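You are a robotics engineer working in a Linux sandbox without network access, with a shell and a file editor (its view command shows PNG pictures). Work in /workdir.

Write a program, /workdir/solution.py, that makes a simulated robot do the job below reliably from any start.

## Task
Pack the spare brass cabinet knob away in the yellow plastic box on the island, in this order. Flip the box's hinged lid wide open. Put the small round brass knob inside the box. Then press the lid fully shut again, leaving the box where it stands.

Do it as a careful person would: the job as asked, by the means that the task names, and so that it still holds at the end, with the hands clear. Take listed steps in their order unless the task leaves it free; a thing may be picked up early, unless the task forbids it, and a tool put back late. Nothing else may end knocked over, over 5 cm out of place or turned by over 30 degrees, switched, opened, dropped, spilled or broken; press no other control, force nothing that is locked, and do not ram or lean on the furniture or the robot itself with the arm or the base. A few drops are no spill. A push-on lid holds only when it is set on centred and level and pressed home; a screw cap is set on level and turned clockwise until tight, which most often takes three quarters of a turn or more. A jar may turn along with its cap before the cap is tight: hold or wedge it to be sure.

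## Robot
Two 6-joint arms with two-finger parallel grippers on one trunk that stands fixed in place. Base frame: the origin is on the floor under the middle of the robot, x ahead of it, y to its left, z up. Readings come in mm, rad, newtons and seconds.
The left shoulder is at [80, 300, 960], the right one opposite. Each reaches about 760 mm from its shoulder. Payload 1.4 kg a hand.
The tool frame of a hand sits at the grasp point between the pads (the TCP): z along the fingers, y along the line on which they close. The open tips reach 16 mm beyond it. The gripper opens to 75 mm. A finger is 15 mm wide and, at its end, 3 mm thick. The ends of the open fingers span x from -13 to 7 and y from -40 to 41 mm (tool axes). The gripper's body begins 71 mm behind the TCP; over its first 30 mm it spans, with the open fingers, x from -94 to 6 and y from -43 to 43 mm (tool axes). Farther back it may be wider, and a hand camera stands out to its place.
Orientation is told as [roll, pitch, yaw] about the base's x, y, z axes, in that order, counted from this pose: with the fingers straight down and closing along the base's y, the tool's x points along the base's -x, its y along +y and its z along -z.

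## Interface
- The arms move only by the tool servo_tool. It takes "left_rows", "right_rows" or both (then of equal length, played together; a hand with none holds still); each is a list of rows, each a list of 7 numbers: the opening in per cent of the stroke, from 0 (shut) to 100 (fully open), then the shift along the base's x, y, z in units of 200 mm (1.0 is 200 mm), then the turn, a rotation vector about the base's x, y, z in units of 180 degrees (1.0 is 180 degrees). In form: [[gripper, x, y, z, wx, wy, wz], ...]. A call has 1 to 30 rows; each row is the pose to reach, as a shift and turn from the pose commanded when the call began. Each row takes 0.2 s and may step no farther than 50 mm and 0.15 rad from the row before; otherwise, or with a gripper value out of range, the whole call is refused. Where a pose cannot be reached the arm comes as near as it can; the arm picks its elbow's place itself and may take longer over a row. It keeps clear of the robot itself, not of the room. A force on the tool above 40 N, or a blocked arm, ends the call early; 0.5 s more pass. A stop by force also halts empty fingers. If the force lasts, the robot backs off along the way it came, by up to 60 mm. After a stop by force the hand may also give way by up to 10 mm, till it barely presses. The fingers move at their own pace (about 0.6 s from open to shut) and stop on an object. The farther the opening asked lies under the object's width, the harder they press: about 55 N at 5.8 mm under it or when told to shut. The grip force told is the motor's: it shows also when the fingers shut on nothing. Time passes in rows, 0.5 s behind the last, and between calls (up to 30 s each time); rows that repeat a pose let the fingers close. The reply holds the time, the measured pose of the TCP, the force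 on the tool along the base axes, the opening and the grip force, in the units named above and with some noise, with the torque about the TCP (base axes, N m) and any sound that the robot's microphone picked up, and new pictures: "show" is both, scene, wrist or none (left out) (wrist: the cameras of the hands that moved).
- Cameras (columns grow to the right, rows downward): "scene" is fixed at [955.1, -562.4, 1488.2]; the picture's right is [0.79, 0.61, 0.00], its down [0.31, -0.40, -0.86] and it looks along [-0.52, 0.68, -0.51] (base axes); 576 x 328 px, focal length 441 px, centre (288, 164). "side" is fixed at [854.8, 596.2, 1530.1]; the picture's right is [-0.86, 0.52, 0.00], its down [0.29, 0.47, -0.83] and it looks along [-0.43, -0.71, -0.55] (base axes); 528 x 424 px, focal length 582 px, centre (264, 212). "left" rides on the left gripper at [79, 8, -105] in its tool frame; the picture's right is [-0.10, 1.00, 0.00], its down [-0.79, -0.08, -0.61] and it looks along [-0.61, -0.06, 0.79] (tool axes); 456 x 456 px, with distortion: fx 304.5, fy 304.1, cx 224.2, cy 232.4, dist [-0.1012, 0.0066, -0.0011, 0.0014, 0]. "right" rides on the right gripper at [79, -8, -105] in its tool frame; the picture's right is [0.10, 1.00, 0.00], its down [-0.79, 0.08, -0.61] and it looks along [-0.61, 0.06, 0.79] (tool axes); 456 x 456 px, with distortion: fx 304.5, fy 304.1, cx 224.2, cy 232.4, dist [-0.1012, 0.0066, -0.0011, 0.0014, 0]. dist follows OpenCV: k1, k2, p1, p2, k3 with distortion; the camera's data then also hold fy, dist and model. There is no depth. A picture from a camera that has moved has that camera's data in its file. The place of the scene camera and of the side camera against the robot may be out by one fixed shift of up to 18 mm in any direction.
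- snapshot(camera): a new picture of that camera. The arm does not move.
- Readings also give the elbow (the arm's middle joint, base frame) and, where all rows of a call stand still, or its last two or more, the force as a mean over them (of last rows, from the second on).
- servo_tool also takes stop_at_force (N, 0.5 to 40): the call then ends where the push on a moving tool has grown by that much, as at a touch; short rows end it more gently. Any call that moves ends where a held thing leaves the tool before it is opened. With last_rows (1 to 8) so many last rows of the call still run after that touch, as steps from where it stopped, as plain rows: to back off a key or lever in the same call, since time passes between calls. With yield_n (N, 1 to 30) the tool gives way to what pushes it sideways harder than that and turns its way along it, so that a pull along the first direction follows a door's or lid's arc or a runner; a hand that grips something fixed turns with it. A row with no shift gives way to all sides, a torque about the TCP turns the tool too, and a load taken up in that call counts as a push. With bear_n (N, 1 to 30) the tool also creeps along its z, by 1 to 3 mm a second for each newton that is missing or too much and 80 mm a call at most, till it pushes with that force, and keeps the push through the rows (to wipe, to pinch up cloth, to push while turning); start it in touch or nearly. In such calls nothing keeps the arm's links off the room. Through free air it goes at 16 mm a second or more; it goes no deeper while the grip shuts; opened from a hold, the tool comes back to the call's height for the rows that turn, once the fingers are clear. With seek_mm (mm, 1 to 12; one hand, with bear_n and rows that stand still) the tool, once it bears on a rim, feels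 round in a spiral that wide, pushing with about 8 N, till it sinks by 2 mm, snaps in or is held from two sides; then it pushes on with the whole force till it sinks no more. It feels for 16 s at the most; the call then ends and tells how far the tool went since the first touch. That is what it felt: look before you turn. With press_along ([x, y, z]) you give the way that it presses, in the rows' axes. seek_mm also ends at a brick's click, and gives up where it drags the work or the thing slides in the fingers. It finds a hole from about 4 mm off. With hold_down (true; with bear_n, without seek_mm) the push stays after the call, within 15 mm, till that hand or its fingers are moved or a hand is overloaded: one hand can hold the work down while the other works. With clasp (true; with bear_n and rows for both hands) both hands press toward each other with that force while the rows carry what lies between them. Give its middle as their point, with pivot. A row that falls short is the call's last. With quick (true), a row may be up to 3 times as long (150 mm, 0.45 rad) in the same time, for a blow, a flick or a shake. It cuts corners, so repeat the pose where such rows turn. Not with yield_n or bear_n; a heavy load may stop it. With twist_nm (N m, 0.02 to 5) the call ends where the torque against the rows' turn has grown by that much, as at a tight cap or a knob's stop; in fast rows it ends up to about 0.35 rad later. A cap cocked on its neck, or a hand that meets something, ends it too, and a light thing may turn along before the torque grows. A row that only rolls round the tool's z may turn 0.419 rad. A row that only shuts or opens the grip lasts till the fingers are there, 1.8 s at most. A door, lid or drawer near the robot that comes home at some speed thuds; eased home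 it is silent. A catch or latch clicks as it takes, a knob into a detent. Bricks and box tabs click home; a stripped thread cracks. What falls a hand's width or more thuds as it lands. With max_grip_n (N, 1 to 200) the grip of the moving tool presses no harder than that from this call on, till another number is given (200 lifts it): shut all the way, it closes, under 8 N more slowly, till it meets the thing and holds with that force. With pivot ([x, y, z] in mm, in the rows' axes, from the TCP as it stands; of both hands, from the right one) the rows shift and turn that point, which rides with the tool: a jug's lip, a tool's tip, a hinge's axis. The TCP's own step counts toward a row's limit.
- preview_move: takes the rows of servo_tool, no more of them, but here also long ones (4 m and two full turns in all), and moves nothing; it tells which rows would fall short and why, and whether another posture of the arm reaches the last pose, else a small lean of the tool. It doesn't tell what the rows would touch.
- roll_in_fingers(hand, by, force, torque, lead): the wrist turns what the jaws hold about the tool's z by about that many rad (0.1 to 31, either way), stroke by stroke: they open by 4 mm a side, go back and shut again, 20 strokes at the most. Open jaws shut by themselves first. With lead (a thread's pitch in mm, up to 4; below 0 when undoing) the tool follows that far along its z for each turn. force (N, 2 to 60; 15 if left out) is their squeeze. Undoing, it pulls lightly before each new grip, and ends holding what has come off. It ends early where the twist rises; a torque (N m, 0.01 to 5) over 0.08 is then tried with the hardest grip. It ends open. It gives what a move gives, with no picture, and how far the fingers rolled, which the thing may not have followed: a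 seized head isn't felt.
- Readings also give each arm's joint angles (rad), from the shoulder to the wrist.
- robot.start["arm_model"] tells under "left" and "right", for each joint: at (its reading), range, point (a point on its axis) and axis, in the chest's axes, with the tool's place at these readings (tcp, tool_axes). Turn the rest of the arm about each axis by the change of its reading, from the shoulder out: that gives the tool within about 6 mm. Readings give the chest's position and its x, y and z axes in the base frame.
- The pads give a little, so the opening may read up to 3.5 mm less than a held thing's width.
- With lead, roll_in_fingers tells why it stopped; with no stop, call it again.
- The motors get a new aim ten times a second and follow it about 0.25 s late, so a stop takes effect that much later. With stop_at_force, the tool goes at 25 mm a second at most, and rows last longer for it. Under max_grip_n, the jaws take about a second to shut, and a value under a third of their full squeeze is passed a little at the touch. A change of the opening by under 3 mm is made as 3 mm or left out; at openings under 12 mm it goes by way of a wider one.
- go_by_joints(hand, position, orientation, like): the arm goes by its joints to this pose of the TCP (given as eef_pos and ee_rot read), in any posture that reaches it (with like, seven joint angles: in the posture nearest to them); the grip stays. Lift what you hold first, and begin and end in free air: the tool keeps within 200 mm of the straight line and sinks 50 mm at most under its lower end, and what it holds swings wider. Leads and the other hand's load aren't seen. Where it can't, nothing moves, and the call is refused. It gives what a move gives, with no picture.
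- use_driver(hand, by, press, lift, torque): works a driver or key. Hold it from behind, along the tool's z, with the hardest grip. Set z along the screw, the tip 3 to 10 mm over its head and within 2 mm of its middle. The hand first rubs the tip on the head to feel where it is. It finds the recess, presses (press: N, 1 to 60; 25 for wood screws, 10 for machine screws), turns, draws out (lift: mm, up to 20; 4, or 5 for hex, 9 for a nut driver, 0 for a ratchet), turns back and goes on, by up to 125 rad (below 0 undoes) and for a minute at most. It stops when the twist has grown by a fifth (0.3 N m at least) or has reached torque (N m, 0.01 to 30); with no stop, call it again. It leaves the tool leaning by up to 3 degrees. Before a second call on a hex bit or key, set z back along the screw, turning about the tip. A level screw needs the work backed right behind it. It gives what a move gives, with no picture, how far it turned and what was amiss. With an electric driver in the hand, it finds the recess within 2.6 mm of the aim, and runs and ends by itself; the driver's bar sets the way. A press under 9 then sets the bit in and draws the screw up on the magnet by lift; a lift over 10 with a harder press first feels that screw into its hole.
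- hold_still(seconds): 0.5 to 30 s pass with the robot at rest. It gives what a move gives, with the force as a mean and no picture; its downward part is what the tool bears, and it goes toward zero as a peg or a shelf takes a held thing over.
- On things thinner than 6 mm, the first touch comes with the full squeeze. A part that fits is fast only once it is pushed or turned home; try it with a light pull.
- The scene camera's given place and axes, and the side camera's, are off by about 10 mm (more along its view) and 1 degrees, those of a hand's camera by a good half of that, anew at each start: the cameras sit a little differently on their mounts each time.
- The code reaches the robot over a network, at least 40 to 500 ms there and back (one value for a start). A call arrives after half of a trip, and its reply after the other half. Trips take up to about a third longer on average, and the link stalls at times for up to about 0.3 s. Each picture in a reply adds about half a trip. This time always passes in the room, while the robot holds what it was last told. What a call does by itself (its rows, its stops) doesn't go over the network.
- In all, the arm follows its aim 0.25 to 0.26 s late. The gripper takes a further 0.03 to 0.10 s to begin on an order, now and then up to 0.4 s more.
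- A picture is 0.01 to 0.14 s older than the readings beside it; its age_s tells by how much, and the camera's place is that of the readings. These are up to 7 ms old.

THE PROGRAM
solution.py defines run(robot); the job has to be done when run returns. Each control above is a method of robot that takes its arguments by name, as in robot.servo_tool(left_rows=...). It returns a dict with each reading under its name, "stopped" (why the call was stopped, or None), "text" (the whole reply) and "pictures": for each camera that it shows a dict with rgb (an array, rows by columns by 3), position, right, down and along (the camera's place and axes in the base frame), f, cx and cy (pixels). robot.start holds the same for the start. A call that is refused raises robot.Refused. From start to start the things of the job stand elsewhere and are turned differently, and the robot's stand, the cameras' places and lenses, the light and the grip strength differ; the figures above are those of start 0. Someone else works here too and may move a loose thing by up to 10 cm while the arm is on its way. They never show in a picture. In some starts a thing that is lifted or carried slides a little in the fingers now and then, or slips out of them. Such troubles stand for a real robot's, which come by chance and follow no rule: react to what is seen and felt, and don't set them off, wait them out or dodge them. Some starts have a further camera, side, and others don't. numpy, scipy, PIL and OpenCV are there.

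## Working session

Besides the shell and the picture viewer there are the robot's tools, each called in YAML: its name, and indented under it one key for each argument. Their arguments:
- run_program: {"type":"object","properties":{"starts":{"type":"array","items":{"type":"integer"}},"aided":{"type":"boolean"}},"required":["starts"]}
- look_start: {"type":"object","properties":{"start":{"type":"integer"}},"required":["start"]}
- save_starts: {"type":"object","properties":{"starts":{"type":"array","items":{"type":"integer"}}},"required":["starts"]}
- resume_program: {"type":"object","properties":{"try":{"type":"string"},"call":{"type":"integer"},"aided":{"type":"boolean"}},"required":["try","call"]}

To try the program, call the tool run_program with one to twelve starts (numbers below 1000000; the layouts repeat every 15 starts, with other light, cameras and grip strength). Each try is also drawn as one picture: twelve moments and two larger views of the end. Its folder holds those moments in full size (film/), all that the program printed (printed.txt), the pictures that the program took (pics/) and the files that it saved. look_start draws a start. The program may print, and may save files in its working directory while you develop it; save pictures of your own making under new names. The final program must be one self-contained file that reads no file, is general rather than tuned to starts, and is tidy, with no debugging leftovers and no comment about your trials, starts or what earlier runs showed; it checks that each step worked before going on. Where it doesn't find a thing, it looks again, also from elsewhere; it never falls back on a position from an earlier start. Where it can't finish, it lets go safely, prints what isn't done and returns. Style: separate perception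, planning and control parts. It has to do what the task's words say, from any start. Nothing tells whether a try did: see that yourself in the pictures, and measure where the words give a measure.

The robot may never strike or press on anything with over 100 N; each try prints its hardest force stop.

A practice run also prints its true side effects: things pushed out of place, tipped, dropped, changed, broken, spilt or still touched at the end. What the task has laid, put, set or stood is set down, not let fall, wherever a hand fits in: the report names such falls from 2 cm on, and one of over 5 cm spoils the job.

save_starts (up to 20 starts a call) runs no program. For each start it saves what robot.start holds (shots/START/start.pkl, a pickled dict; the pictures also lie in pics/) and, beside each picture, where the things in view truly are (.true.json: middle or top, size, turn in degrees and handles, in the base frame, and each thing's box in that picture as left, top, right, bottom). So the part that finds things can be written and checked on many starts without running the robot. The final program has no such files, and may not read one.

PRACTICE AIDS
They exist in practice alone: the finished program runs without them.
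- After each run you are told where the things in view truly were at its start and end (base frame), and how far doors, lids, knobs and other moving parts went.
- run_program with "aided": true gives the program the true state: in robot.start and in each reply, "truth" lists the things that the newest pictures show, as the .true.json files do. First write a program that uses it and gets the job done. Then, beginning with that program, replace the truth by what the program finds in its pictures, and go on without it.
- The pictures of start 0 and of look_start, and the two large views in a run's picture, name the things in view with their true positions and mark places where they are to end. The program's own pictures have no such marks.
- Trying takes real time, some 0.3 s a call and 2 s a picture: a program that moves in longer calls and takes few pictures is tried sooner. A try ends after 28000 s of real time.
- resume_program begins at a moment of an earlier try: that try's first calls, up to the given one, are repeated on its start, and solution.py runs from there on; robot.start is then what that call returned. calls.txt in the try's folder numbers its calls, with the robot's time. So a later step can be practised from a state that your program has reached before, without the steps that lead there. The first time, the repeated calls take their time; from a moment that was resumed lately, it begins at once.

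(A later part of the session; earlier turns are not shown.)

```bash
cd /workdir && cat src/c_kin.py src/d_plan.py
```

```text
JOINTS = [0, 1, 3, 4, 5, 6]
DOWN = np.diag([-1.0, 1.0, -1.0])
FRICTION = np.array([5, 11, 11, 8, 8, 4]) * 1e-3  # rad by which a joint trails its aim
STIFFNESS = np.array([80, 80, 80, 10, 10, 10.0])  # N m / rad


def aim(heading, tilt, roll=0.0):
    """Tool axes that lean by tilt from straight down toward heading, rolled about the fingers (degrees)."""
    heading, tilt, roll = (np.radians(a)[..., None] for a in np.broadcast_arrays(heading, tilt, roll))
    return turn(heading * [0, 0, 1]) @ turn(tilt * [0, -1, 0]) @ DOWN @ turn(roll * [0, 0, 1])


def angle_about(axis, a, b):
    """The turn about an axis that takes direction a to b."""
    dot = lambda u, v: (u * v).sum(-1)
    return np.arctan2(dot(np.cross(a, b), axis), dot(a, b) - dot(a, axis) * dot(b, axis))


class Arm:
    """Kinematics of one arm: a turning base, three parallel joints and a two-joint wrist. All work on stacks too."""

    def __init__(self, start, name):
        model, chest = start["arm_model"][name], np.array(start["chest position"])
        self.side = 1 if name == "left" else -1
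        self.home, self.limits = np.array(model["at"])[JOINTS], np.array(model["range"])[JOINTS]
        self.points, self.axes = np.array(model["point"])[JOINTS] + chest, unit(np.array(model["axis"])[JOINTS])
        self.tool = Pose(Rot.from_matrix(np.array(model["tool_axes"]).T).as_matrix(), model["tcp"] + chest)
        self.points[4] += self.axes[4] * ((self.points[5] - self.points[4]) @ self.axes[4])
        self.straight = self.home[2] - angle_about(self.axes[1], *np.diff(self.points[1:4], axis=0))
        self.limits[2, 0], self.limits[3, 1], self.wrist_loss = self.straight + 0.25, self.limits[3, 1] - 0.03, 0.0

    def chain(self, q):
        """The tool's pose, and a point on each joint's axis and its direction."""
        turns = turn((q - self.home)[..., None] * self.axes)
        link, points, axes = Pose(np.eye(3) + 0 * turns[..., 0, :, :], 0 * q[..., :3]), [], []
        for k in range(6):
            points.append(link @ self.points[k])
            axes.append(link.R @ self.axes[k])
            link = holding(link.R @ turns[..., k, :, :], self.points[k], points[-1])
        return link @ self.tool, np.stack(points, -2), np.stack(axes, -2)

    def forward(self, q):
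        return self.chain(q)[0]

    def solve(self, goal):
        """Joint angles of a pose, elbow up. They lie outside the joints' ranges where it is out of reach."""
        (base, shoulder, elbow, pitch, wrist, _), (up, side, _, _, bend, roll) = self.points, self.axes
        hand = goal @ self.tool.inv()
        q1 = angle_about(up, wrist - base, hand @ wrist - base)
        hand = hand.turned(-q1[..., None] * up, base)
        fingers = hand.R @ roll
        q5 = (np.arcsin(np.clip(fingers @ side, -1, 1)) - np.arcsin(roll @ side)) * np.sign(np.cross(bend, roll) @ side)
        bent = turn(q5[..., None] * bend)
        nod = angle_about(side, bent @ roll, fingers)
        nodded = turn(nod[..., None] * side)
        q6 = angle_about(fingers, nodded @ bend, hand.R @ bend)
        reach, upper, fore = hand @ wrist + nodded @ (pitch - wrist) - shoulder, elbow - shoulder, pitch - elbow
        cosine = (norm(reach) ** 2 - upper @ upper - fore @ fore) / (2 * norm(upper) * norm(fore))
        q3 = np.arccos(np.clip(cosine, -1, 1)) - angle_about(side, upper, fore)
        q2 = angle_about(side, upper + turn(q3[..., None] * side) @ fore, reach)
        q = self.home + np.stack([q1, q2, q3, nod - q2 - q3, q5, q6], -1)
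        return (q + np.pi) % (2 * np.pi) - np.pi

    def highest(self, q):
        """The upper ends of the ranges. The wrist meets its stop sooner as the elbow straightens."""
        return self.limits[:, 1] - np.eye(6)[3] * (self.wrist_loss + 0.07 / np.maximum(q[..., 2:3] - self.straight, 0.2))

    def room(self, q):
        """How far the joint nearest to the end of its range is from it; below zero out of reach."""
        return np.minimum(q - self.limits[:, 0], self.highest(q) - q).min(-1)

    def within(self, q, margin=0.01):
        return np.clip(q, self.limits[:, 0] + margin, self.limits[:, 1] - margin)

    def well_within(self, q):
        return self.within(np.minimum(q, self.highest(q)))

    def spare(self, q):
        """How much farther the arm could stretch."""
        return norm(np.diff(self.points[1:4], axis=0)).sum() * (1 - np.cos((q[..., 2] - self.straight) / 2))

    def give(self, q, force, point, torque=np.zeros(3)):
        """How far the joints must be sent beyond q for a tool point to push with this force and torque (N mm)."""
        pose, points, axes = self.chain(q)
        levers = np.cross(axes, (apply(pose.R, point) + pose.p)[..., None, :] - points)
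        return (apply(levers, force) + apply(axes, torque)) / 1000 / STIFFNESS


FINGER = np.array([(16, -6.5, 3), (0, -22, 6), (-14, -36, 9), (-35, -60, 17), (-52, -94, 25)])  # z, back edge, thickness
LIP_END, LIP_OUT, LIP_UNDER = 35.0, 74.3, 46.5
OPEN, TOP = 75.0, 75.0
BOARDS = 22.0  # flat things lying about are no higher than this


def finger_points(width, depths):
    """Points on the edges of both fingers at these distances from their tips, in the tool frame."""
    z = 16.0 - np.asarray(depths)
    back, thick = (np.interp(-z, -FINGER[:, 0], FINGER[:, k]) for k in (1, 2))
    return np.array([(x, s * (width / 2 + y), z[k]) for k in range(len(z))
                     for x in (6.5, back[k]) for y in (0, thick[k]) for s in (1, -1)])


def palm_balls(side):
    """The hand behind its fingers, as balls in the tool frame: centres and radii."""
    balls = [(x, y, z, 12) for x in np.linspace(-82, -6, 4) for y in (-31, 0, 31) for z in (-74,)]
    balls += [(x, y, -62, 0) for x in (-94, -44, 6) for y in (-43, 43)]
    balls += [(-44, 0, z, 32) for z in (-105, -135, -165)]
    balls += [(77, 8 * side, -115, 19)] + [(x, 8 * side, -120, 7) for x in (10, 30, 50)]
    balls = np.array(balls, float)
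    return balls[:, :3], balls[:, 3]


def arm_balls(arm, q, width):
    """Forearm, hand and fingers as balls in the base frame."""
    pose, joints, _ = arm.chain(q)
    palm, radii = palm_balls(arm.side)
    fingers = finger_points(width, [0, 25, 50, 68])
    share = np.linspace(0, 1, 7)[:, None]
    fore = joints[..., 2:3, :] * (1 - share) + joints[..., 3:4, :] * share
    centres = np.concatenate([pose @ np.vstack([fingers, palm]), fore, joints[..., 4:5, :]], -2)
    return centres, np.r_[np.zeros(len(fingers)), radii, np.full(8, 40.0)]


def arm_cover(arm, q, width):
    """Balls that together cover the hand and the forearm."""
    P, r = arm_balls(arm, q, width)
    fingers = finger_points(width, np.arange(0, 69, 8)).reshape(-1, 2, 4, 3)
    blades = np.linspace(fingers[:, 0], fingers[:, 1], 6).reshape(-1, 3)
    return np.vstack([P, arm.forward(q) @ blades]), np.r_[r, np.zeros(len(blades))] + 9


def gap_between(a, b):
    """Least distance between two sets of balls; the first may be a stack."""
    (P, r), (Q, s) = a, b
    squares = (P * P).sum(-1)[..., None] + (Q * Q).sum(-1) - 2 * P @ Q.T
    return (np.sqrt(np.maximum(squares, 0)) - r[:, None] - s).min((-1, -2))


def outside_wall(P):
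    """Level distance of points (box frame) from the box's outline at the seam."""
    d = np.abs(P[..., :2]) - [HALF_DEPTH - CORNER, HALF_LENGTH - CORNER]
    return norm(np.maximum(d, 0)) + np.minimum(d.max(-1), 0) - CORNER


def box_distance(P, angle=0.0):
    """Distance of points (box frame) from the box with its lid at an angle; a wide open box is hollow."""
    distances = []
    for Q, low, high in ((P, 0, SEAM_Z), (lid_pose(angle).inv() @ P, SEAM_Z, TOP)):
        out = outside_wall(Q) + 0.115 * np.abs(np.clip(Q[..., 2], low, high) - SEAM_Z)
        if angle > 1 and low == 0:
            out = np.abs(out + 1.5) - 1.5
        up = np.maximum(low - Q[..., 2], Q[..., 2] - high)
        distances.append(np.hypot(np.maximum(out, 0), np.maximum(up, 0)) + np.minimum(np.maximum(out, up), 0))
    return np.minimum(*distances)


def grid(*axes):
    return [a.ravel() for a in np.meshgrid(*axes)]


def about(axis, degrees):
    return turn(np.radians(degrees)[..., None] * np.asarray(axis, float))


def least_room(arm, box, *poses):
    return np.min([arm.room(arm.solve(box @ pose)) for pose in poses], 0)


class Pry:
    """A corner of the lower fingertip stands on the base's rim beside the lip; a twist raises its face under the lip."""
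    LEVER, TILT, YAW = 9.5, 49.0, 9.0
    DIPS = np.array([-32.0, -24, -12, 0, 7, 14, 20])

    def __init__(self, side):
        self.side, self.tilts, self.yaws = side, self.TILT + 0 * self.DIPS, self.YAW + 0 * self.DIPS
        self.corner = np.array([6.5, side * OPEN / 2, 16])
        self.seat = np.array([HALF_DEPTH - 1, side * (LIP_END + self.LEVER), SEAM_Z + 0.4])

    def axes(self, dip, tilt, yaw):
        return about([self.side, 0, 0], dip) @ aim(180 + self.side * yaw, tilt, -90 * self.side)

    def pose(self, dip=DIPS[-1], offset=(0, 0, 0)):
        """The tool in the box frame, its fingertip sloping down toward the lip by dip degrees."""
        R = self.axes(dip, np.interp(dip, self.DIPS, self.tilts), np.interp(dip, self.DIPS, self.yaws))
        return holding(R, self.corner, self.seat + offset)


class Backstop:
    """The jaws straddle the box's back edge: one fingertip stands behind the wall, the other presses on the top."""
    AWAY = np.array([-12.0, 0, 16])

    def __init__(self, pose, opening, wall, top, skew, note=""):
        self.pose, self.opening, self.wall, self.top, self.skew, self.note = pose, opening, wall, top, skew, note

    def load(self, push, press):
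        """Force and torque about the lower fingertip, in the box frame."""
        down = np.array([0, 0, -press])
        return down + [push, push * self.skew, 0], np.cross(apply(self.pose.R, self.top - self.wall), down)


def plan_pry(arm, box, side):
    """The pry of an arm at one end of the lip, and its rating. At each dip the fingers lie as well as they can reach."""
    pry = Pry(side)
    tilts, yaws = grid(np.arange(40.0, 69, 1.5), np.arange(4.5, 35, 1.5))
    poses = holding(pry.axes(pry.DIPS[:, None], tilts, yaws), pry.corner, pry.seat)
    room = least_room(arm, box, poses, poses.shifted([12, 0, 4]))
    cost = np.where(room > 0.03, (tilts - pry.TILT) ** 2 + (yaws - pry.YAW) ** 2 * np.where(yaws < pry.YAW, 8, 1), np.inf)
    pry.tilts, pry.yaws = tilts[cost.argmin(1)], yaws[cost.argmin(1)]
    return 0.7 - np.sqrt(cost.min(1)) @ [0.01, 0.03, 0.08, 0.05, 0.02, 0.01, 0.005], pry


def straddles(R, opening):
    """Lays jaws with these axes on the box's back edge. Gives the poses of those that fit, and both touching points."""
    each, fingers = np.arange(len(R)), finger_points(opening, np.arange(0, 49, 4)).reshape(-1, 2, 3)
    upper, lower = (np.moveaxis(fingers[:, (sign * R[:, 2, 1] < 0).astype(int)], 0, 1) for sign in (1, -1))
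    U, L = (F @ np.swapaxes(R, 1, 2) for F in (upper, lower))
    on_top = U[..., 2].argmin(1)
    rise = TOP - U[each, on_top, 2]
    z = L[..., 2] + rise[:, None]
    heights, insets = np.array(BASE_PROFILE + LID_PROFILE).T
    depth = np.where(z < TOP, L[..., 0] + HALF_DEPTH - np.interp(z, heights, insets), -999)
    on_wall = depth.argmax(1)
    poses = Pose(R, np.c_[-depth[each, on_wall], -L[each, on_wall, 1], rise])
    wall, top = lower[each, on_wall], upper[each, on_top]
    x, height = (apply(R, top) + poses.p)[:, 0], z[each, on_wall]
    fit = (x > -52) & (x < -36) & (height < 58) & (z.min(1) > BOARDS + 10)
    return poses[fit], wall[fit], top[fit]


def plan_backstop(arm, box, pry, prying_arm):
    """The best way for an arm to hold the box from behind against the pry: a rating and the backstop."""
    q = prying_arm.solve(box @ pry.pose(-5))
    other = [arm_balls(prying_arm, a, OPEN) for a in (q, q + prying_arm.give(q, box.R @ [-18, 0, -4], pry.corner))]
    toward = np.degrees(np.arctan2(*(box.p - arm.points[0])[1::-1]))
    R = box.R.T @ aim(*grid(toward + np.arange(-90, 91, 6), np.arange(35, 81, 5), np.arange(-180, 180, 10)))
    R = R[(np.abs(R[:, 2, 1]) > 0.3) & (R[:, 2, 1] * R[:, 0, 1] > 0) & (R[:, 0, 2] > -0.2)]
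    palm, radii = palm_balls(arm.side)
    best = -np.inf, None
    for opening in (28.0, 36.0, 44.0, 54.0):
        laid = straddles(R, opening)
        for skew in (0, -0.08, 0.08, -0.16, 0.16):
            poses, wall, top = laid
            poses = poses.shifted([0, pry.seat[1] - 3 * pry.side - 2 * HALF_DEPTH * skew, 0])
            body, q = poses @ palm, arm.solve(box @ poses)
            room = np.minimum(arm.room(q), arm.room(arm.solve(box @ poses.shifted(Backstop.AWAY))))
            W, T = (apply(poses.R, point) + poses.p for point in (wall, top))
            keep = ((room > 0.05) & (np.abs(T[:, 1]) < 75) & ((body[..., 2] - radii).min(1) > BOARDS + 15)
                    & ((box_distance(body) - radii).min(1) > 7))
            if not keep.any():
                continue
            poses, wall, top, q, room, W, T = (a[keep] for a in (poses, wall, top, q, room, W, T))
            force, torque = Backstop(poses, opening, wall, top, skew).load(15, 10)
            sent = q + arm.give(q, box.R @ force, wall, torque @ box.R.T)
            lead, room = norm(arm.forward(sent).p - (box @ poses).p), np.minimum(room, arm.room(sent) + 0.03)
            closing = (10 * (T[:, 0] - HINGE[0]) + 15 * np.maximum(W[:, 2] - HINGE[2], 0)) / (LIP_OUT - HINGE[0])
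            gap = np.minimum(*(gap_between(arm_balls(arm, mine, opening), theirs) for mine, theirs in zip((q, sent), other)))
            rating = (5 * np.minimum(room, 0.15) + 10 * np.minimum(room - 0.04, 0) - 0.004 * lead - 0.15 * closing - 4 * abs(skew)
                      - 0.015 * np.maximum(40 - gap, 0) - 0.02 * np.maximum(35 - arm.spare(q), 0))
            k = rating.argmax()
            note = f'room {room[k]:.2f} spare {arm.spare(q[k]):.0f} lead {lead[k]:.0f} gap {gap[k]:.0f} w {opening} skew {skew} cl {closing[k]:.1f} W {W[k]} T {T[k]} z {poses.R[k][:, 2]}'
            best = max(best, (rating[k], Backstop(poses[k], opening, wall[k], top[k], skew, note)), key=lambda pair: pair[0])
            if rating[k] > 0.1:
                break
    return best


def plan_unlatching(arms, box):
    """Ways to unlatch the lid, best first: the name of the prying arm, its pry and the other arm's backstop."""
    ways = []
    for name, other in (("left", "right"), ("right", "left")):
        for side in (1, -1):
            arm = arms[name]
            rating, pry = plan_pry(arm, box, side)
            if rating > -np.inf:
                more, backstop = plan_backstop(arms[other], box, pry, arm)
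                if backstop:
                    ways.append((rating + more, name, pry, backstop))
    return sorted(ways, key=lambda way: -way[0])


class Way:
    """Places (box frame) that a point of the tool passes while the tool keeps its axes."""

    def __init__(self, R, point, places, rating, note=""):
        self.poses, self.point, self.places, self.rating = [holding(R, point, place) for place in places], point, places, rating
        self.note = note


def all_axes(arm, box, place, headings, tilts, rolls):
    """Tool axes in the box frame, with headings counted from the arm's own direction to a place."""
    toward = np.degrees(np.arctan2(*(box @ np.asarray(place, float) - arm.points[0])[1::-1]))
    return box.R.T @ aim(*grid(toward + np.asarray(headings), tilts, rolls))


def plan_way(arm, box, R, points, places, opening, angles, liking=0.0, fingers=3.0, ground=BOARDS, load=None):
    """Picks from a stack of tool axes those with which the arm passes all places best.

    The lid stands at one of angles at each place. The fingers behind their tips keep the distance fingers from the box,
    and the hand keeps above the height ground. load is a force that the arm has to give at the last place.
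    """
    points, places = np.broadcast_to(points, (len(R), 3)), np.broadcast_to(places, (len(R),) + np.shape(places)[-2:])
    q = arm.solve(box @ holding(R[:, None], points[:, None], places))
    room = arm.room(q).min(1)
    rating = liking + 5 * np.minimum(room, 0.2) - 0.02 * np.maximum(35 - arm.spare(q).min(1), 0)
    if load is not None:
        sent = q[:, -1] + arm.give(q[:, -1], box.R @ load, points)
        rating += 10 * np.minimum(arm.room(sent), 0) - 0.005 * norm(arm.forward(sent).p - arm.forward(q[:, -1]).p)
    best = np.argsort(-np.where(room > 0.03, rating, -np.inf))[:min((room > 0.03).sum(), 1500)]
    if not len(best):
        return None
    blades, clear, low = finger_points(opening, np.arange(12, 69, 7)), np.inf, np.inf
    for k, angle in enumerate(angles):
        P, r = arm_balls(arm, q[best, k], opening)
        P, r, F = box.inv() @ P[:, 32:], r[32:], box.inv() @ arm.forward(q[best, k]) @ blades
        clear = np.minimum(clear, np.minimum((box_distance(P, angle) - r).min(1), box_distance(F, angle).min(1) + 8 - fingers))
        low = np.minimum(low, (P[..., 2] - r).min(1) - ground)
    rating = rating[best] + 0.04 * np.minimum(clear, 20) + 0.02 * np.minimum(low, 20) - 99 * ((clear < 8) | (low < 0))
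    k, i = rating.argmax(), best[rating.argmax()]
    note = f'r {rating[k]:.2f} room {room[i]:.2f} spare {arm.spare(q[i]).min():.0f} clear {clear[k]:.0f} low {low[k]:.0f} tilt {np.degrees(np.arccos(-R[i][2, 2])):.0f} z {R[i][:, 2]} y {R[i][:, 1]} at {places[i][-1]}'
    return Way(R[i], points[i], places[i], rating[k], note) if rating[k] > -50 else None


def around_hinge(degrees, radius):
    return HINGE + radius * np.array([np.cos(np.radians(degrees)), 0, np.sin(np.radians(degrees))])


def best_of(ways):
    return max(filter(None, ways), key=lambda way: way.rating, default=None)


def plan_opening(arm, box):
    """The lower fingertip comes up under the lip, slips under the rim and pushes the lid over its dead point."""
    yaw, tilt, side = grid(np.arange(-40, 41, 5), np.arange(56, 77, 2), [1, -1])
    points = np.c_[-6.5 * side * np.clip(-yaw / 10, -1, 1), side * OPEN / 2, np.full(len(yaw), 16)]
    arc = [(12, 125), (20, 123), (30, 122), (45, 119), (60, 116), (78, 114), (95, 113), (113, 113)]
    places = [(92, 0, 43), (72, 0, 42), (67, 0, 46), (60, 0, 50), (55, 0, 56)] + [around_hinge(*a) for a in arc]
    liking = -0.015 * np.abs(yaw) - 0.01 * (tilt - 66) ** 2
    return plan_way(arm, box, aim(180 + yaw, tilt, -90 * side), points, places, OPEN, [AJAR], liking)


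def plan_closing(arm, box):
    """The shut fingers reach behind the open lid and draw it forward until it tips."""
    R = all_axes(arm, box, [-120, 0, 0], np.arange(-90, 91, 12), np.arange(20, 101, 10), np.arange(-180, 180, 30))
    angles, ways = np.radians([105, 105, 105, 92, 78, 64, 52]), []
    for gap in (8, 18, 30):
        for x, y in ((25, 0), (15, -60), (15, 60), (35, -72), (35, 72)):
            places = np.array([lid_pose(a) @ np.array([x, y, TOP + gap]) for a in angles])
            places[:2] += 10 * lid_pose(WIDE).R[:, 2]
            places = places - R[:, None, :, 2] * np.r_[45, np.zeros(6)][:, None]
            ways.append(plan_way(arm, box, R, [0, 0, 16], places, 0, angles, -0.02 * gap - 0.002 * abs(y), fingers=0))
        if best_of(ways) and best_of(ways).rating > 1:
            break
    return best_of(ways)


def plan_pressing(arm, box):
    """The shut fingers press on the lid's top, near its front."""
    R = all_axes(arm, box, [40, 0, 0], np.arange(-40, 41, 10), np.arange(0, 61, 5), np.arange(-90, 91, 30))
    corners = finger_points(0, [0])
    points = corners[(R[:, 2] @ corners.T).argmin(1)] * [1, 0, 1]
    return plan_way(arm, box, R, points, [(40, 0, TOP + 30), (40, 0, TOP)], 0, [AJAR, 0], load=[0, 0, -28])


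KNOB_HOLD, KNOB_GAP = 14.0, 48.0  # the fingertips' height on the knob, and their opening around it
CARRY = 60.0  # the height of the knob's underside on its way
FLOOR_SPOTS = np.array(grid([-25, 0, 25], [-56, -28, 0, 28, 56], [FLOOR])).T


def knob_points(R):
    """Where the middle of the knob's underside lies in the tool frame when fingers with these axes hold its foot."""
    lowest = np.where(R[:, 2, :1] > 0, [-6.5, 0, 16], [6.5, 0, 16])
    along = R[:, 2] * [1, 0, 1]
    middle = unit(np.array([-0.38, 0, -0.92]))
    foot = np.array([0, 0, 16]) + middle * ((24.5 - KNOB_HOLD + ((lowest - [0, 0, 16]) * along).sum(1)) / (along @ middle))[:, None]
    return foot - 24.5 * R[:, 2]


def level_axes(arm, box, place):
    """Tool axes whose jaws close about level."""
    R = all_axes(arm, box, place, np.arange(-80, 81, 8), np.arange(2, 61, 3), np.arange(-90, 91, 8) + 2)
    return R[(np.abs(R[:, 2, 1]) < 0.17) & (R[:, 2, 0] < 0.2)]


def plan_picking(arm, box, knob, angle):
    """The fingers come down on either side of the knob, which stands at this place of the box frame."""
    R = level_axes(arm, box, knob)
    places = knob + [0, 0, 1] * np.array([[CARRY], [30], [0]])
    liking = 1.0 * -R[:, 2, 2] - 4 * np.abs(R[:, 2, 1])
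    return plan_way(arm, box, R, knob_points(R), places, KNOB_GAP, [angle] * 3, liking, fingers=5, ground=4)


def plan_placing(arm, box, picking, spots=FLOOR_SPOTS, angle=WIDE):
    """The knob, held as it was picked, goes down onto the best of these spots of the box frame."""
    R, ways = level_axes(arm, box, spots.mean(0)), []
    lean = np.arccos(np.clip(R[:, 2] @ picking.poses[0].R[2], -1, 1))
    R, lean = R[lean < 0.8], lean[lean < 0.8]
    for spot in spots:
        places = np.array([[*spot[:2], z] for z in (CARRY, 30, spot[2])]) + np.maximum(16 * np.sin(lean) - 4, 0)[:, None, None] * [0, 0, 1]
        liking = -1.2 * lean - 4 * np.abs(R[:, 2, 1]) - 0.004 * norm((spot - spots.mean(0)) * [2, 1, 0])
        ways.append(plan_way(arm, box, R, picking.point, places, 35, [angle] * 3, liking, fingers=6, ground=7))
    return best_of(ways)


def plan_packing(arms, box, knob):
    """Which arm best takes the knob from a place into the open box: a rating, its name, and its two ways."""
    plans = [(-np.inf, None, None, None)]
    for name, arm in arms.items():
        picking = plan_picking(arm, box, knob, WIDE)
        placing = picking and plan_placing(arm, box, picking)
        if placing:
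            plans.append((min(picking.rating - 1, placing.rating), name, picking, placing))
    return max(plans, key=lambda plan: plan[0])


def plan_relay(arms, box, knob, angle, edge):
    """Like plan_packing, but the ways lead to a spot on the island from where the knob is easier to pack."""
    xs = min(edge + 70, box.p[0]) + np.array([0, 45, 90])
    spots = box.inv() @ np.array(grid(xs, box.p[1] + np.array([-260, -200, -150, 150, 200]), [box.p[2]])).T
    spots = spots[box_distance(spots[:, None] + [0, 0, 1] * np.array([[20], [110], [170]]), WIDE).min(1) > 55]
    plans = [(-np.inf, None, None, None)]
    for name, arm in arms.items():
        picking = plan_picking(arm, box, knob, angle)
        for spot in spots if picking else []:
            placing = plan_placing(arm, box, picking, spot[None], angle)
            if placing and placing.rating > plans[-1][0]:
                rating = min(placing.rating, plan_packing(arms, box, spot)[0]) - 0.001 * norm(spot - knob)
                plans = sorted(plans + [(rating, name, picking, placing)], key=lambda plan: plan[0])
    return plans[-1]


def clearance(arm, q, width, box, angle, other):
    """How far an arm keeps from the table with what lies on it, the box and the other arm."""
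    P, r = arm_balls(arm, q, width)
    table = (P[..., 2] - r).min(-1) - box.p[2] - BOARDS
    return np.minimum(np.minimum(table, (box_distance(box.inv() @ P, angle) - r).min(-1)), gap_between((P, r), other) - 20)


def plan_route(arm, first, last, width, box, angle, other, edge=None):
    """Joint angles to pass between two postures, so that the arm keeps clear. A load also keeps low and beyond x = edge."""
    def raised(q, lift, back, nod):
        pose = arm.forward(q)
        inward = unit((arm.points[0] - pose.p) * [1, 1, 0])
        pose = pose.turned(nod * np.cross([0, 0, 1], inward), pose.p).shifted(back * inward + [0, 0, lift])
        return [arm.well_within(arm.solve(pose))]

    def rate(route):
        path = np.vstack([np.linspace(a, b, 12) for a, b in zip(route, route[1:])])
        clear, tips = clearance(arm, path, width, box, angle, other), arm.forward(path) @ np.array([0, 0, 16.0])
        travel = np.r_[0, np.cumsum(norm(np.diff(tips, axis=0)))]
        wanted = np.minimum(np.minimum(clear[0] + 0.2 * travel, clear[-1] + 0.2 * (travel[-1] - travel)), 40)
        rating = min((clear - wanted).min() + 3, 0) - 0.004 * travel[-1] - 0.3 * len(route)
        if edge is not None:
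            rating -= 0.2 * max(min(edge, tips[0, 0], tips[-1, 0]) - tips[:, 0].min(), 0) + 0.03 * tips[:, 2].max()
        return rating

    lifts = [(50, 0, 0), (10, 80, 0), (100, 0, 0), (100, 80, 0), (170, 0, 0), (170, 70, 0), (170, 160, 0)]
    if edge is not None:
        lifts = [(20, 0, 0)] + lifts[:6] + [(lift, back, nod) for lift in (100, 165) for back in (-50, 0) for nod in (0.45, 0.8)]
    starts, ends = ([[]] + [raised(q, *lift) for lift in lifts] for q in (first, last))
    return max(([first] + a + b + [last] for a in starts for b in ends), key=rate)[1:]


def plan_view(arm, work, width, box, angle, other, target, steep=0.45):
    """A posture, as like a working pose as can be, from which the hand's camera sees a point of the box frame.

    If the point belongs to the box, as much of the box as can be is in view too.
    """
    q, camera = arm.solve(work), mount(arm.side)
    change = np.stack(grid([0], [0], [0], [-0.3, 0, 0.3, 0.6, 0.9], [-0.4, 0, 0.4], [-0.8, -0.4, 0, 0.4, 0.8]), -1)
    spots = np.stack(grid([-0.3, 0, 0.3], [-0.45, -0.3, -0.15], [1]), -1)
    spots = np.vstack([unit(spots) * d for d in (210, 250, 300, 350)])
    R = np.repeat(arm.forward(q + change).R, len(spots), 0)
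    poses = holding(R, np.tile(camera @ spots, (len(change), 1)), box @ target)
    views = arm.solve(poses)
    keep = arm.room(views) > 0.05
    views, cameras = views[keep], poses[keep] @ camera
    if not len(views):
        return None
    X = cameras.inv() @ box @ np.vstack([BASE[::5], lid_pose(angle) @ LID[::8]])
    shown = ((np.abs(X[..., :2]).max(-1) < 0.7 * X[..., 2]) * np.where(X[..., 1] < 0, 1, 0.6)).mean(1)
    eye = unit(cameras.p - box @ target)
    rating = (0.15 * np.minimum(clearance(arm, views, width, box, angle, other), 35) - norm(views - q)
              + 4 * shown * (outside_wall(np.array(target)) < 0) - 0.003 * norm(cameras.p - box @ target)
              - 3 * np.maximum(steep - eye[:, 2], 0) - 3 * np.maximum(eye[:, 2] - steep - 0.4, 0))
    return views[rating.argmax()]


def plan_lookout(arm, heading):
    """A high posture from which a hand's camera overlooks the island in this direction (degrees)."""
    return arm.solve(Pose(aim(heading, 24), arm.points[0] * [1, 1, 0] + about([0, 0, 1], np.array(heading)) @ [250, 0, 1100]))
```

```bash
cd /workdir && cat src/e_ctl.py dev/xl3.py dev/e3.py
```

```text
class Stopped(Exception):
    """The robot ended a move early."""


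def between(a, b, step, angle):
    """Poses on the straight way from a to b, without a."""
    w = rotvec(b.R @ a.R.T)
    n = int(max(1, np.ceil(norm(b.p - a.p) / step), np.ceil(norm(w) / angle)))
    return [Pose(turn(w * k / n) @ a.R, a.p + (b.p - a.p) * k / n) for k in range(1, n + 1)]


class Hand:
    """One arm. Its soft joints are sent beyond their goal by what friction and the wanted push hold them back."""

    def __init__(self, robot, name):
        self.robot, self.name, self.arm = robot, name, Arm(robot.start, name)
        self.camera, self.opening, self.rows = mount(self.arm.side), 75.0, []
        self.point, self.box = np.zeros(3), Pose(p=(0, 0, -TABLE_Z))
        self.grasp, self.clicked, self.partner = None, False, None
        self.rest = self.arm.solve(Pose(aim(12 * self.arm.side, 15), [335, 355 * self.arm.side, 1030]))
        self.read(robot.start)
        self.restart(adrift=False)

    def read(self, reply):
        self.reply, self.q = reply, np.array(reply[self.name + "_joint angles"])[JOINTS]
        self.pose = Pose(Rot.from_euler("xyz", reply[self.name + "_ee_rot"]).as_matrix() @ DOWN, reply[self.name + "_eef_pos"])
        self.width = reply[self.name + "_gripper_width"]
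        self.grasp = self.grasp if self.width > 6 else None
        self.clicked |= "heard: click" in reply["text"]

    def restart(self, adrift):
        """Takes the arm's present place as its goal."""
        self.adrift = adrift
        self.command, self.goal, self.lead, self.load, self.rows = self.pose, self.q, np.zeros(6), np.zeros(6), []

    def realign(self):
        """After a stop the robot's command is known only roughly; a move by the joints in free air sets it anew."""
        pose = self.arm.forward(self.goal)
        self.read(self.robot.go_by_joints(hand=self.name, position=pose.p.tolist(), like=self.reply[self.name + "_joint angles"],
                                          orientation=Rot.from_matrix(pose.R @ DOWN).as_euler("xyz").tolist()))
        self.command, self.lead, self.adrift = pose, np.zeros(6), False
        if norm(self.pose.p - pose.p) > 25:
            self.restart(adrift=True)
            raise Stopped("the arm doesn't follow")

    def wrist_stopped(self):
        """Whether the wrist has met its stop short of its goal. If so, plans keep away from there from now on."""
        stopped = self.q[3] > 1.1 and self.goal[3] - self.q[3] > 0.04
        self.arm.wrist_loss += stopped * max(self.arm.highest(self.q)[3] - self.q[3], 0.02)
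        return stopped

    def step(self, q=None, load=None, opening=None):
        """Queues one row."""
        if q is not None and np.isfinite(q).all():
            q = self.arm.within(q)
            self.lead, self.goal = np.clip(self.lead + 6 * (q - self.goal), -FRICTION, FRICTION), q
        self.load = self.load if load is None else load
        self.opening = self.opening if opening is None else opening
        sent = self.goal + self.lead + self.arm.give(self.goal, self.load[:3], self.point, self.load[3:])
        pose = self.arm.forward(self.arm.within(sent, 0.005))
        self.rows += [(p, self.opening) for p in between(self.rows[-1][0] if self.rows else self.command, pose, 45, 0.14)]
        return self

    def wait(self, rows, opening=None):
        for _ in range(rows):
            self.step(opening=opening)
        return self

    def line(self, pose, step=15.0):
        for between_pose in between(self.arm.forward(self.goal), pose, step, step / 150):
            self.step(self.arm.solve(between_pose))
        return self

    def swing(self, q, pace=1.0):
        """Queues a straight line in the joints that eases in and out."""
        first = self.goal
        n = int(max(norm(self.arm.forward(q).p - self.arm.forward(first).p) / 28, np.abs(q - first).max() / 0.085) / pace) + 2
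        for k in range(1, n + 1):
            self.step(first + (q - first) * (1 - np.cos(np.pi * k / n)) / 2)
        return self

    def push(self, force, torque, rows):
        """Queues a steady change to this load, given in the box frame."""
        for load in np.linspace(self.load, np.r_[self.box.R @ force, self.box.R @ torque], rows + 1)[1:]:
            self.step(load=load)
        return self

    def relative(self, rows):
        """Queued rows as the robot takes them."""
        return [[float(np.clip(opening / 0.75, 0, 100)), *((pose.p - self.command.p) / 200).tolist(),
                 *(rotvec(pose.R @ self.command.R.T) / np.pi).tolist()] for pose, opening in rows]

    def play(self, **options):
        play((self, self.partner), **options)

    def settle(self, within=1.0, tries=3):
        """Trims the command in free air until the arm reads its goal."""
        for _ in range(tries):
            goal = self.arm.forward(self.goal)
            if norm(goal.p - self.pose.p) < within and norm(rotvec(goal.R @ self.pose.R.T)) < 0.012:
                break
            if self.wrist_stopped():
                raise Stopped("the wrist is at its stop")
            miss, first = self.goal - self.q, self.lead
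            held = self.lead + miss
            lead = np.where((np.abs(miss) > 0.0015) & (held * np.sign(miss) < 0.7 * FRICTION), 0.9 * FRICTION * np.sign(miss), held)
            for self.lead in np.linspace(first, np.clip(lead, -0.04, 0.04), 4)[1:]:
                self.step()
            self.play()

    def look(self):
        """A picture from this hand's camera, placed by the calibrated mount."""
        pic = Picture(self.robot.snapshot(camera=self.name)["pictures"][self.name])
        pic.place, pic.hidden = self.pose @ self.camera, gripper_mask(pic, self.camera, self.width)
        return pic


def play(hands, **options):
    """Runs the queued rows of both hands together. A call that a row ended by falling a little short is taken up again."""
    robot = hands[0].robot
    while any(hand.rows for hand in hands):
        moving = [hand for hand in hands if hand.rows]
        n = min(max(len(hand.rows) for hand in moving), 30)
        parts = {hand: (hand.rows + hand.rows[-1:] * n)[:n] for hand in moving}
        try:
            reply = robot.servo_tool(**{hand.name + "_rows": hand.relative(part) for hand, part in parts.items()}, **options)
            for hand in hands:
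                hand.read(reply)
            short = re.search(r"out of reach.*?row (\d+).*?short by ([\d.]+) mm", reply["text"])
            log_short(reply, n, moving)
            if reply["stopped"] or (short and float(short[2]) > 5):
                raise Stopped(reply["stopped"] or short[0])
        except (Stopped, robot.Refused):
            for hand in hands:
                hand.restart(adrift=True)
            raise
        played = int(short[1]) if short else n
        for hand, part in parts.items():
            hand.command, hand.rows, hand.adrift = part[played - 1][0], hand.rows[played:], hand.adrift or bool(short)


np.set_printoptions(suppress=True,precision=1,linewidth=200)
def things(r):
    t=r.get('truth') or []
    if isinstance(t,dict): t=t['things']
    return {x['name']:x for x in t}
def tbox(r):
    b=things(r)['lunch box'];return Pose(turn([0,0,np.radians(b['yaw']-90)]),b['centre'][:2]+[890.])
B0=[];K0=[];VERBOSE=0
def tr(r):
    T=things(r);o=''
    if 'lunch box' in T:
        b=T['lunch box'];v=np.array(b['centre']+[b['yaw']],float)
        if not B0: B0.append(v)
        d=v-B0[0];o+=f" |box {d[0]:.0f},{d[1]:.0f},{d[2]:.0f} {(d[3]+180)%360-180:.0f}d"+(f" t{b['tilt']}" if b['tilt'] else '')
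    if 'brass cabinet knob' in T:
        k=T['brass cabinet knob'];v=np.array(k['centre']+[k['tilt']],float)
        if not K0 or norm(v-K0[-1])>1.5: K0.append(v);o+=' knob %d,%d,%d t%d'%tuple(v)
    if 'lunch box lid' in T: o+=f" lid {T['lunch box lid']['now']}"
    return o
def extra(r): return [ln[:90] for ln in r['text'].split('\n') if ln and not ln.startswith(('stop','left_','right_','chest','t:','left joints','right joints'))]
def wrench(H):
    qc=H.arm.solve(H.command);pose,P,A=H.arm.chain(H.q);J=np.cross(A,pose@H.point-P)/1000
    tau=STIFFNESS*(qc-H.q);w=1/(STIFFNESS*FRICTION)
    return np.linalg.lstsq(J*w[:,None],tau*w,rcond=None)[0]
def lead(h): return round(norm(h.command.p-h.pose.p))
def lid_now(H): return things(H.reply)['lunch box lid']['now']
def log(*a,H=None):
    print(*[round(float(x),2) if isinstance(x,(float,np.floating)) else x for x in a],*([tr(H.reply),*extra(H.reply)] if H else []))
def log_fit(h,F):
    if F is None: print('  NO FIT',h.name);return
    d=h.box.inv()@F.pose
    if F.support<0.62 or VERBOSE: print('  fit',h.name[0],'%.2f'%F.support,F.count,d.p,np.degrees(rotvec(d.R)),'%.1f'%np.degrees(F.angle))
def preview(*hands):
    rows={h.name+'_rows':[[float(np.clip(o/0.75,0,100)),*((p.p-h.command.p)/200).tolist(),*(rotvec(p.R@h.command.R.T)/np.pi).tolist()] for p,o in h.rows[:30]] for h in hands}
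    t=hands[0].robot.preview_move(**rows)['text']
    if not t.startswith('every row'): print('  PV',t[:250].replace('\n',' '))
def log_box(tag,b,h,*a):
    try:
        t=tbox(h.reply);e=t.inv()@b;log(tag,(b.p-t.p)[:2],np.degrees(rotvec(e.R)[2]),*a)
    except KeyError: log(tag,b.p,*a)
_print=print
def print(*a):
    """dev: the long log goes to a file, the short one to the reply"""
    t=' '.join(map(str,a));open('log.txt','a').write(t+'\n')
    if QUIET and (t.startswith(('T ','  ','box','plan_','pinned','edges','place','pack ','lid','== get','== find','== ready','unlatch ')) and not t.startswith('  failed')): return
    _print(t[:150])
QUIET=1
def log_short(r,n,moving):
    for l in r['text'].split('\n'):
        if 'out of reach' in l: print('SHORT',r['t'],n,[h.name for h in moving],l[:5],l[52:])
_log_short=log_short
def log_short(r,n,moving):
    _log_short(r,n,moving)
    with open('trace.txt','a') as f:
        for h in moving:
            c=h.rows[min(n,len(h.rows))-1][0];end=len(h.rows)<=n
            qc=h.arm.solve(c)
            f.write(f"{r['t']:.1f} {h.name[0]} n{n} cmd-pose {c.p-h.pose.p} "+(f"goal-pose {h.arm.forward(h.goal).p-h.pose.p} " if end else '')+f"qc-q {np.round((qc-h.q)*1000).astype(int)} F {np.array(r[h.name+'_wrist_force'])} q {np.round(h.q,2).tolist()} {tr(r)}\n")
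def true_corner(h,pry):
    fit=fit_box(h.look(),h.box,tilt=0.02,yaw=0.04)
    if not fit: return None
    T=fit.pose.inv()@h.pose
    return '%.1f,%.1f y%.0f'%(*((T@pry.corner-pry.seat)*[1,pry.side,1])[1:],np.degrees(np.arcsin(-T.R[0,0])))
def twist_pry(self, front, back, pry, backstop, push):
    first = front.box.inv() @ front.arm.forward(front.goal) @ pry.corner - pry.seat
    o=f'{front.name[0]}{pry.side} '+true_corner(front,pry)
    front.push(push * np.array([-1, -backstop.skew, -0.2]), (0, 0, 0), 6)
    back.push(*backstop.load(push - 2, 10), 6)
    for k,dip in enumerate(np.linspace(pry.DIPS[-1], pry.DIPS[0], 15)[1:]):
        front.step(front.arm.solve(front.box @ pry.pose(dip, first - [0, 0, np.interp(dip, [-10, 10], [4, 0])])))
        if k in (3,6,8,10,13):
            self.play();o+=' |%.0f: %s L%.1f'%(dip,true_corner(front,pry),lid_now(front))
    front.wait(2).push([-3, 0, 0], (0, 0, 0), 7)
    back.push(*backstop.load(1.5, 8), 7)
    self.play();_print(o,'end',lid_now(front))
    raise SystemExit
Job.twist_pry=twist_pry
def run(robot):
    job=Job(robot);job.get_ready();job.find_box()
    if job.box.R[:,0]@tbox(job.hands['left'].reply).R[:,0]<0: job.put_box(job.box@HALF_TURN)
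    try: job.unlatch()
    except SystemExit: pass
```

```bash
cd /workdir && sed -n 1,290p src/f_job.py
```

```text
ATTEMPTS = 8


class Failed(Exception):
    """A step did not work."""


def need(value, trouble):
    if value is None:
        raise Failed(trouble)
    return value


class Job:
    """What is known of the box and the knob, and the steps of the job. Each hand keeps the box's pose as it sees it."""

    def __init__(self, robot):
        self.robot, self.attempt = robot, 0
        self.hands = {name: Hand(robot, name) for name in ("left", "right")}
        self.hands["left"].partner, self.hands["right"].partner = self.hands["right"], self.hands["left"]
        self.arms = {name: hand.arm for name, hand in self.hands.items()}
        self.fixed = [name for name in ("scene", "side") if name in robot.start["pictures"]]
        self.troubles = Failed, Stopped, robot.Refused
        self.box, self.angle, self.edge = None, 0.0, None
        self.knob, self.inside, self.origin, self.no_knob_at = None, None, None, []
        self.packed, self.pressed = False, False

    # Moving

    def play(self):
        play(list(self.hands.values()))

    def obstacle(self, hand):
        return arm_balls(hand.partner.arm, hand.partner.goal, hand.partner.opening)

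    def go(self, hand, q, opening=None):
        """Moves an arm through free air to a posture. A held knob goes slowly and stays over the island."""
        hand.opening = hand.opening if opening is None else opening
        q = hand.arm.well_within(need(q, "no posture gives the view"))
        if np.abs(q - hand.goal).max() > 1e-3:
            for via in plan_route(hand.arm, hand.goal, q, hand.opening, hand.box, self.angle, self.obstacle(hand),
                                  self.edge + 120 if hand.grasp else None):
                hand.swing(via, 0.6 if hand.grasp else 1)
            self.play()
        if not hand.wrist_stopped() and (hand.adrift or norm(hand.pose.p - hand.arm.forward(hand.goal).p) > 35):
            log('REALIGN', hand.name, hand.adrift, hand.pose.p - hand.arm.forward(hand.goal).p)
            hand.realign()

    def reach(self, hand, pose, opening=None):
        """Moves an arm through free air to a pose in the box frame."""
        self.go(hand, hand.arm.solve(hand.box @ pose), opening)

    def move(self, hand, *poses, step=4.0, within=None):
        """Takes a hand straight through poses in the box frame."""
        for pose in poses:
            hand.line(hand.box @ pose, step)
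        self.play()
        if within:
            hand.settle(within)

    def back_off(self, hand, by=40):
        """Takes the load off a hand and draws it back along its fingers, or straight up if they are down beside or in the box."""
        pose = hand.arm.forward(hand.goal)
        tips = hand.box.inv() @ pose @ [0, 0, 16]
        low = tips[2] < 55 and (self.angle > 1 or outside_wall(tips) > 35)
        hand.push((0, 0, 0), (0, 0, 0), 4 * hand.load.any())
        hand.line(pose.shifted([0, 0, 70] if low else [0, 0, 15] - by * pose.R[:, 2]), 7)
        self.play()

    def rest(self, *hands):
        for hand in hands or self.hands.values():
            self.go(hand, hand.rest)

    def recover(self):
        """Gets both hands clear after a step has failed; a held knob goes back to where it was taken."""
        for hand in self.hands.values():
            for action in (self.put_back, self.put_down) if hand.grasp else ():
                with contextlib.suppress(*self.troubles):
                    action(hand)
        for action in (self.back_off, self.rest):
            for hand in self.hands.values():
                with contextlib.suppress(*self.troubles):
                    if np.abs(hand.goal - hand.rest).max() > 0.1:
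                        action(hand)

    def choose(self, planner):
        """The hand for a way, and the way; the other hand gets its turn after failures."""
        ways = [(hand, planner(hand.arm, hand.box)) for hand in self.hands.values()]
        ways = sorted((pair for pair in ways if pair[1]), key=lambda pair: -pair[1].rating)
        hand, way = ways[self.attempt // 2 % len(need(ways or None, "no arm reaches the lid"))]
        log(planner.__name__, hand.name, way.note[:54])
        self.rest(hand.partner)
        return hand, way

    # Looking

    def put_box(self, box):
        self.box = levelled(box)
        for hand in self.hands.values():
            hand.box = self.box

    def look(self, hand):
        pic, other = hand.look(), hand.partner
        P, r = arm_cover(other.arm, other.q, other.width)
        pic.hide(hand.box @ other.box.inv() @ P, r)
        return pic

    def overviews(self):
        """Pictures of the island: from the fixed cameras, and then, as long as more are wanted, from the hands."""
        self.rest()
        for name in self.fixed:
            pic = Picture(self.robot.snapshot(camera=name)["pictures"][name])
            for hand in self.hands.values():
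                pic.hide(*arm_cover(hand.arm, hand.q, hand.width))
            yield pic
        for hand in list(self.hands.values())[::-1]:
            self.rest(hand.partner)
            for heading in (5, -25, -50):
                self.go(hand, plan_lookout(hand.arm, heading * hand.arm.side), OPEN)
                yield self.look(hand)

    def glance(self, place):
        """Has the nearer hand look toward a place from high up."""
        hand = self.hands["left" if place[1] > 0 else "right"]
        self.rest(hand.partner)
        self.go(hand, plan_lookout(hand.arm, np.degrees(np.arctan2(*(place - hand.arm.points[0])[1::-1]))), OPEN)
        return self.look(hand)

    def take_fit(self, fit):
        """Takes over a fit of the box. Where it doesn't show which side is the front, that stays as it was thought."""
        self.angle = WIDE if fit.angle > 1 else min(self.angle, AJAR)
        thought = 0.2 * self.box.R[:, 0] if self.box else np.array([-0.15, 0, 0])
        swapped = self.angle < 1 and front_vote(fit.pic, fit.pose) + thought @ fit.pose.R[:, 0] < 0
        self.put_box(fit.pose @ HALF_TURN if swapped else fit.pose)
        log_box('box', self.box, self.hands['left'], fit.support, fit.count, front_vote(fit.pic, self.box), self.angle)

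    def find_box(self):
        """Looks for the box anywhere on the island, and then once more from the nearer hand."""
        fits = []
        for pic in self.overviews():
            fits.append(locate_box(pic, self.box))
            if fits[-1] and fits[-1].support > 0.68:
                break
        self.take_fit(need(best_fit(fits), "the box is not to be seen"))
        closer = locate_box(self.glance(self.box.p), self.box)
        if closer and closer.support > 0.6:
            self.take_fit(closer)

    def take_pose(self, hand, pose):
        """Takes over the box's pose as a hand has seen it; the other hand learns of a large change."""
        hand.box = pose if pose.R[:, 0] @ hand.box.R[:, 0] > 0 else pose @ HALF_TURN
        if norm((hand.box.p - self.box.p)[:2]) > 20 and not hand.partner.load.any():
            self.box = hand.partner.box = levelled(hand.box)

    def see_box(self, hand, near=False):
        """Fits the box anew in a picture of this hand's camera."""
        pic = self.look(hand)
        fit = fit_box(pic, hand.box, self.angle, **(dict(tilt=0.02, yaw=0.04) if near else {}))
        if not near and not (fit and fit.support > 0.72):
            fit = best_fit([fit, search_box(pic, self.angle)])
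        log_fit(hand, fit)
        self.take_pose(hand, need(best_fit([fit]), "the box is not where it was").pose)
        return pic

    def view(self, hand, work, target, opening, steep=0.45):
        """Takes a hand's camera to where it sees a point of the box frame, in a posture near that of its work."""
        self.go(hand, plan_view(hand.arm, hand.box @ work, opening, hand.box, self.angle, self.obstacle(hand), target, steep), opening)

    def see_lid(self, hand, work, target):
        """Looks from the front whether the lid is shut, ajar or wide open."""
        self.view(hand, work, target, OPEN)
        pic = self.look(hand)
        fit = need(locate_box(pic, hand.box), "the box is not where it was")
        log_fit(hand, fit)
        self.take_pose(hand, fit.pose)
        gap = gap_width(pic, hand.box)
        log('lid', np.degrees(fit.angle), gap, H=hand)
        self.angle = WIDE if fit.angle > 1 else min(self.angle, AJAR) if gap is None else 0.0 if gap < SHUT_GAP else AJAR
        return fit

    def check_front(self, hand, pic):
        if front_vote(pic, hand.box) < -0.2:
            self.put_box(hand.box @ HALF_TURN)
            raise Failed("the catch is on the box's other side")

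    def look_inside(self):
        """Looks steeply into the open box for the knob, with one hand after the other."""
        for hand in sorted(self.hands.values(), key=lambda hand: norm(self.box.p - hand.arm.points[0])):
            picking = plan_picking(hand.arm, self.box, np.zeros(3), WIDE)
            if picking:
                self.rest(hand.partner)
                self.view(hand, picking.poses[0], [0, 0, 10], OPEN, steep=0.8)
                place = knob_in_box(self.see_box(hand), hand.box)
                if place is not None:
                    return place

    def find_knob(self):
        """Looks for the knob on the island and in the box, and tells whether it is found."""
        self.knob = self.inside = None
        for k, pic in enumerate(self.overviews()):
            fit = locate_box(pic, self.box)
            self.knob = knob_on_island(pic, fit.pose if fit else self.box, self.angle, ruled_out=self.no_knob_at)
            if self.knob is None and k == len(self.fixed) - 1 and self.angle > 1:
                self.inside = self.look_inside()
            if self.knob is not None or self.inside is not None:
                return True
        self.no_knob_at = []

    def see_knob(self, hand):
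        """Places the knob anew from a picture of this hand's camera, and tells how far that is from where it was thought."""
        expected, self.knob = self.knob, knob_on_island(self.look(hand), hand.box, self.angle, self.knob)
        if self.knob is None:
            self.no_knob_at.append(expected)
            raise Failed("the knob is not where it was")
        return norm(self.knob - expected)

    def knob_place(self):
        """The knob's place in the box frame."""
        return self.inside if self.knob is None else (self.box.inv() @ self.knob) * [1, 1, 0]

    # The steps

    def get_ready(self):
        """Raises both hands, and finds how their cameras sit and where the island begins."""
        for hand in self.hands.values():
            hand.line(hand.pose.shifted([-20, 0, 50]), 25).line(hand.arm.forward(hand.rest), 30)
        self.play()
        edges = []
        for hand in self.hands.values():
            pic = hand.look()
            hand.camera = find_mount([pic], hand.arm.side, hand.width)[0]
            pic.place, pic.hidden = hand.pose @ hand.camera, gripper_mask(pic, hand.camera, hand.width)
            edges.append(find_edge(pic))
        log('edges', edges)
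        self.edge = max(filter(None, edges), default=np.inf)

    def hold_box(self, hand, backstop):
        """Sets the jaws on the box's back edge and presses the box onto the table."""
        self.reach(hand, backstop.pose.shifted(backstop.AWAY), backstop.opening)
        self.move(hand, backstop.pose.shifted([-5, 0, 6]), within=1.5)
        hand.point = backstop.wall
        hand.line(hand.box @ backstop.pose.shifted([1, 0, 4]), 2).line(hand.box @ backstop.pose.shifted([1.5, 0, -1]), 2)
        hand.push(*backstop.load(1.5, 8), 5)
        self.play()
        log('pinned', hand.box.inv() @ hand.pose @ hand.point - backstop.pose @ hand.point, H=hand)

    def land_pry(self, hand, pry):
        """Sets the fingertip's corner against the lid just over the seam, checked by the hand's camera."""
        hand.point, wanted, trim = pry.corner, np.array([0, 0, 2.5]), np.zeros(3)
        self.move(hand, pry.pose(offset=[9, 0, 4]), within=2)
        self.see_box(hand, near=True)
        for _ in range(8):
            self.move(hand, pry.pose(offset=wanted + trim + [2.5, 0, 0]), within=0.7)
            hand.line(hand.box @ pry.pose(offset=wanted + trim), 2).push([-3.5, 0, 0], (0, 0, 0), 3)
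            self.play()
            fit = fit_box(self.look(hand), hand.box, tilt=0.02, yaw=0.04)
            miss = fit.pose.inv() @ hand.pose @ pry.corner - pry.seat - wanted if fit and fit.support > 0.45 else np.zeros(3)
            log('  miss', miss * [1, pry.side, 1], H=hand)
            if abs(miss[1]) < 2 and abs(miss[2]) < 2.2:
                return True
            trim -= 0.6 * np.clip(miss, -4, 4) * [0, 1, 1]
            hand.push((0, 0, 0), (0, 0, 0), 2)

    def twist_pry(self, front, back, pry, backstop, push):
        """Squeezes the box between the hands and twists the fingertip up under the lip, all in one call."""
        first = front.box.inv() @ front.arm.forward(front.goal) @ pry.corner - pry.seat
        front.push(push * np.array([-1, -backstop.skew, -0.2]), (0, 0, 0), 6)
        back.push(*backstop.load(push - 2, 10), 6).wait(16)
        for dip in np.linspace(pry.DIPS[-1], pry.DIPS[0], 15)[1:]:
            front.step(front.arm.solve(front.box @ pry.pose(dip, first - [0, 0, np.interp(dip, [-10, 10], [4, 0])])))
        front.wait(2).push([-3, 0, 0], (0, 0, 0), 7)
        back.push(*backstop.load(1.5, 8), 7)
        self.play()

    def unlatch(self):
        """One hand holds the box from behind while the other pries the lid off its catch."""
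        ways = need(plan_unlatching(self.arms, self.box) or None, "the arms don't reach the catch")
        ways = [way for way in ways if way[0] > ways[0][0] - 1]
        _, name, pry, backstop = ways[self.attempt // 2 % len(ways)]
        log('unlatch', name, pry.side, pry.tilts[3], pry.yaws[3], backstop.note[:48])
        front = self.hands[name]
        back = front.partner
        self.rest(front)
        self.view(back, backstop.pose, [-20, 0, 45], 30)
        self.check_front(back, self.see_box(back))
        backstop = need(plan_backstop(back.arm, back.box, pry, front.arm)[1], "the arm doesn't reach behind the box")
        self.hold_box(back, backstop)
        front.box = self.box
```

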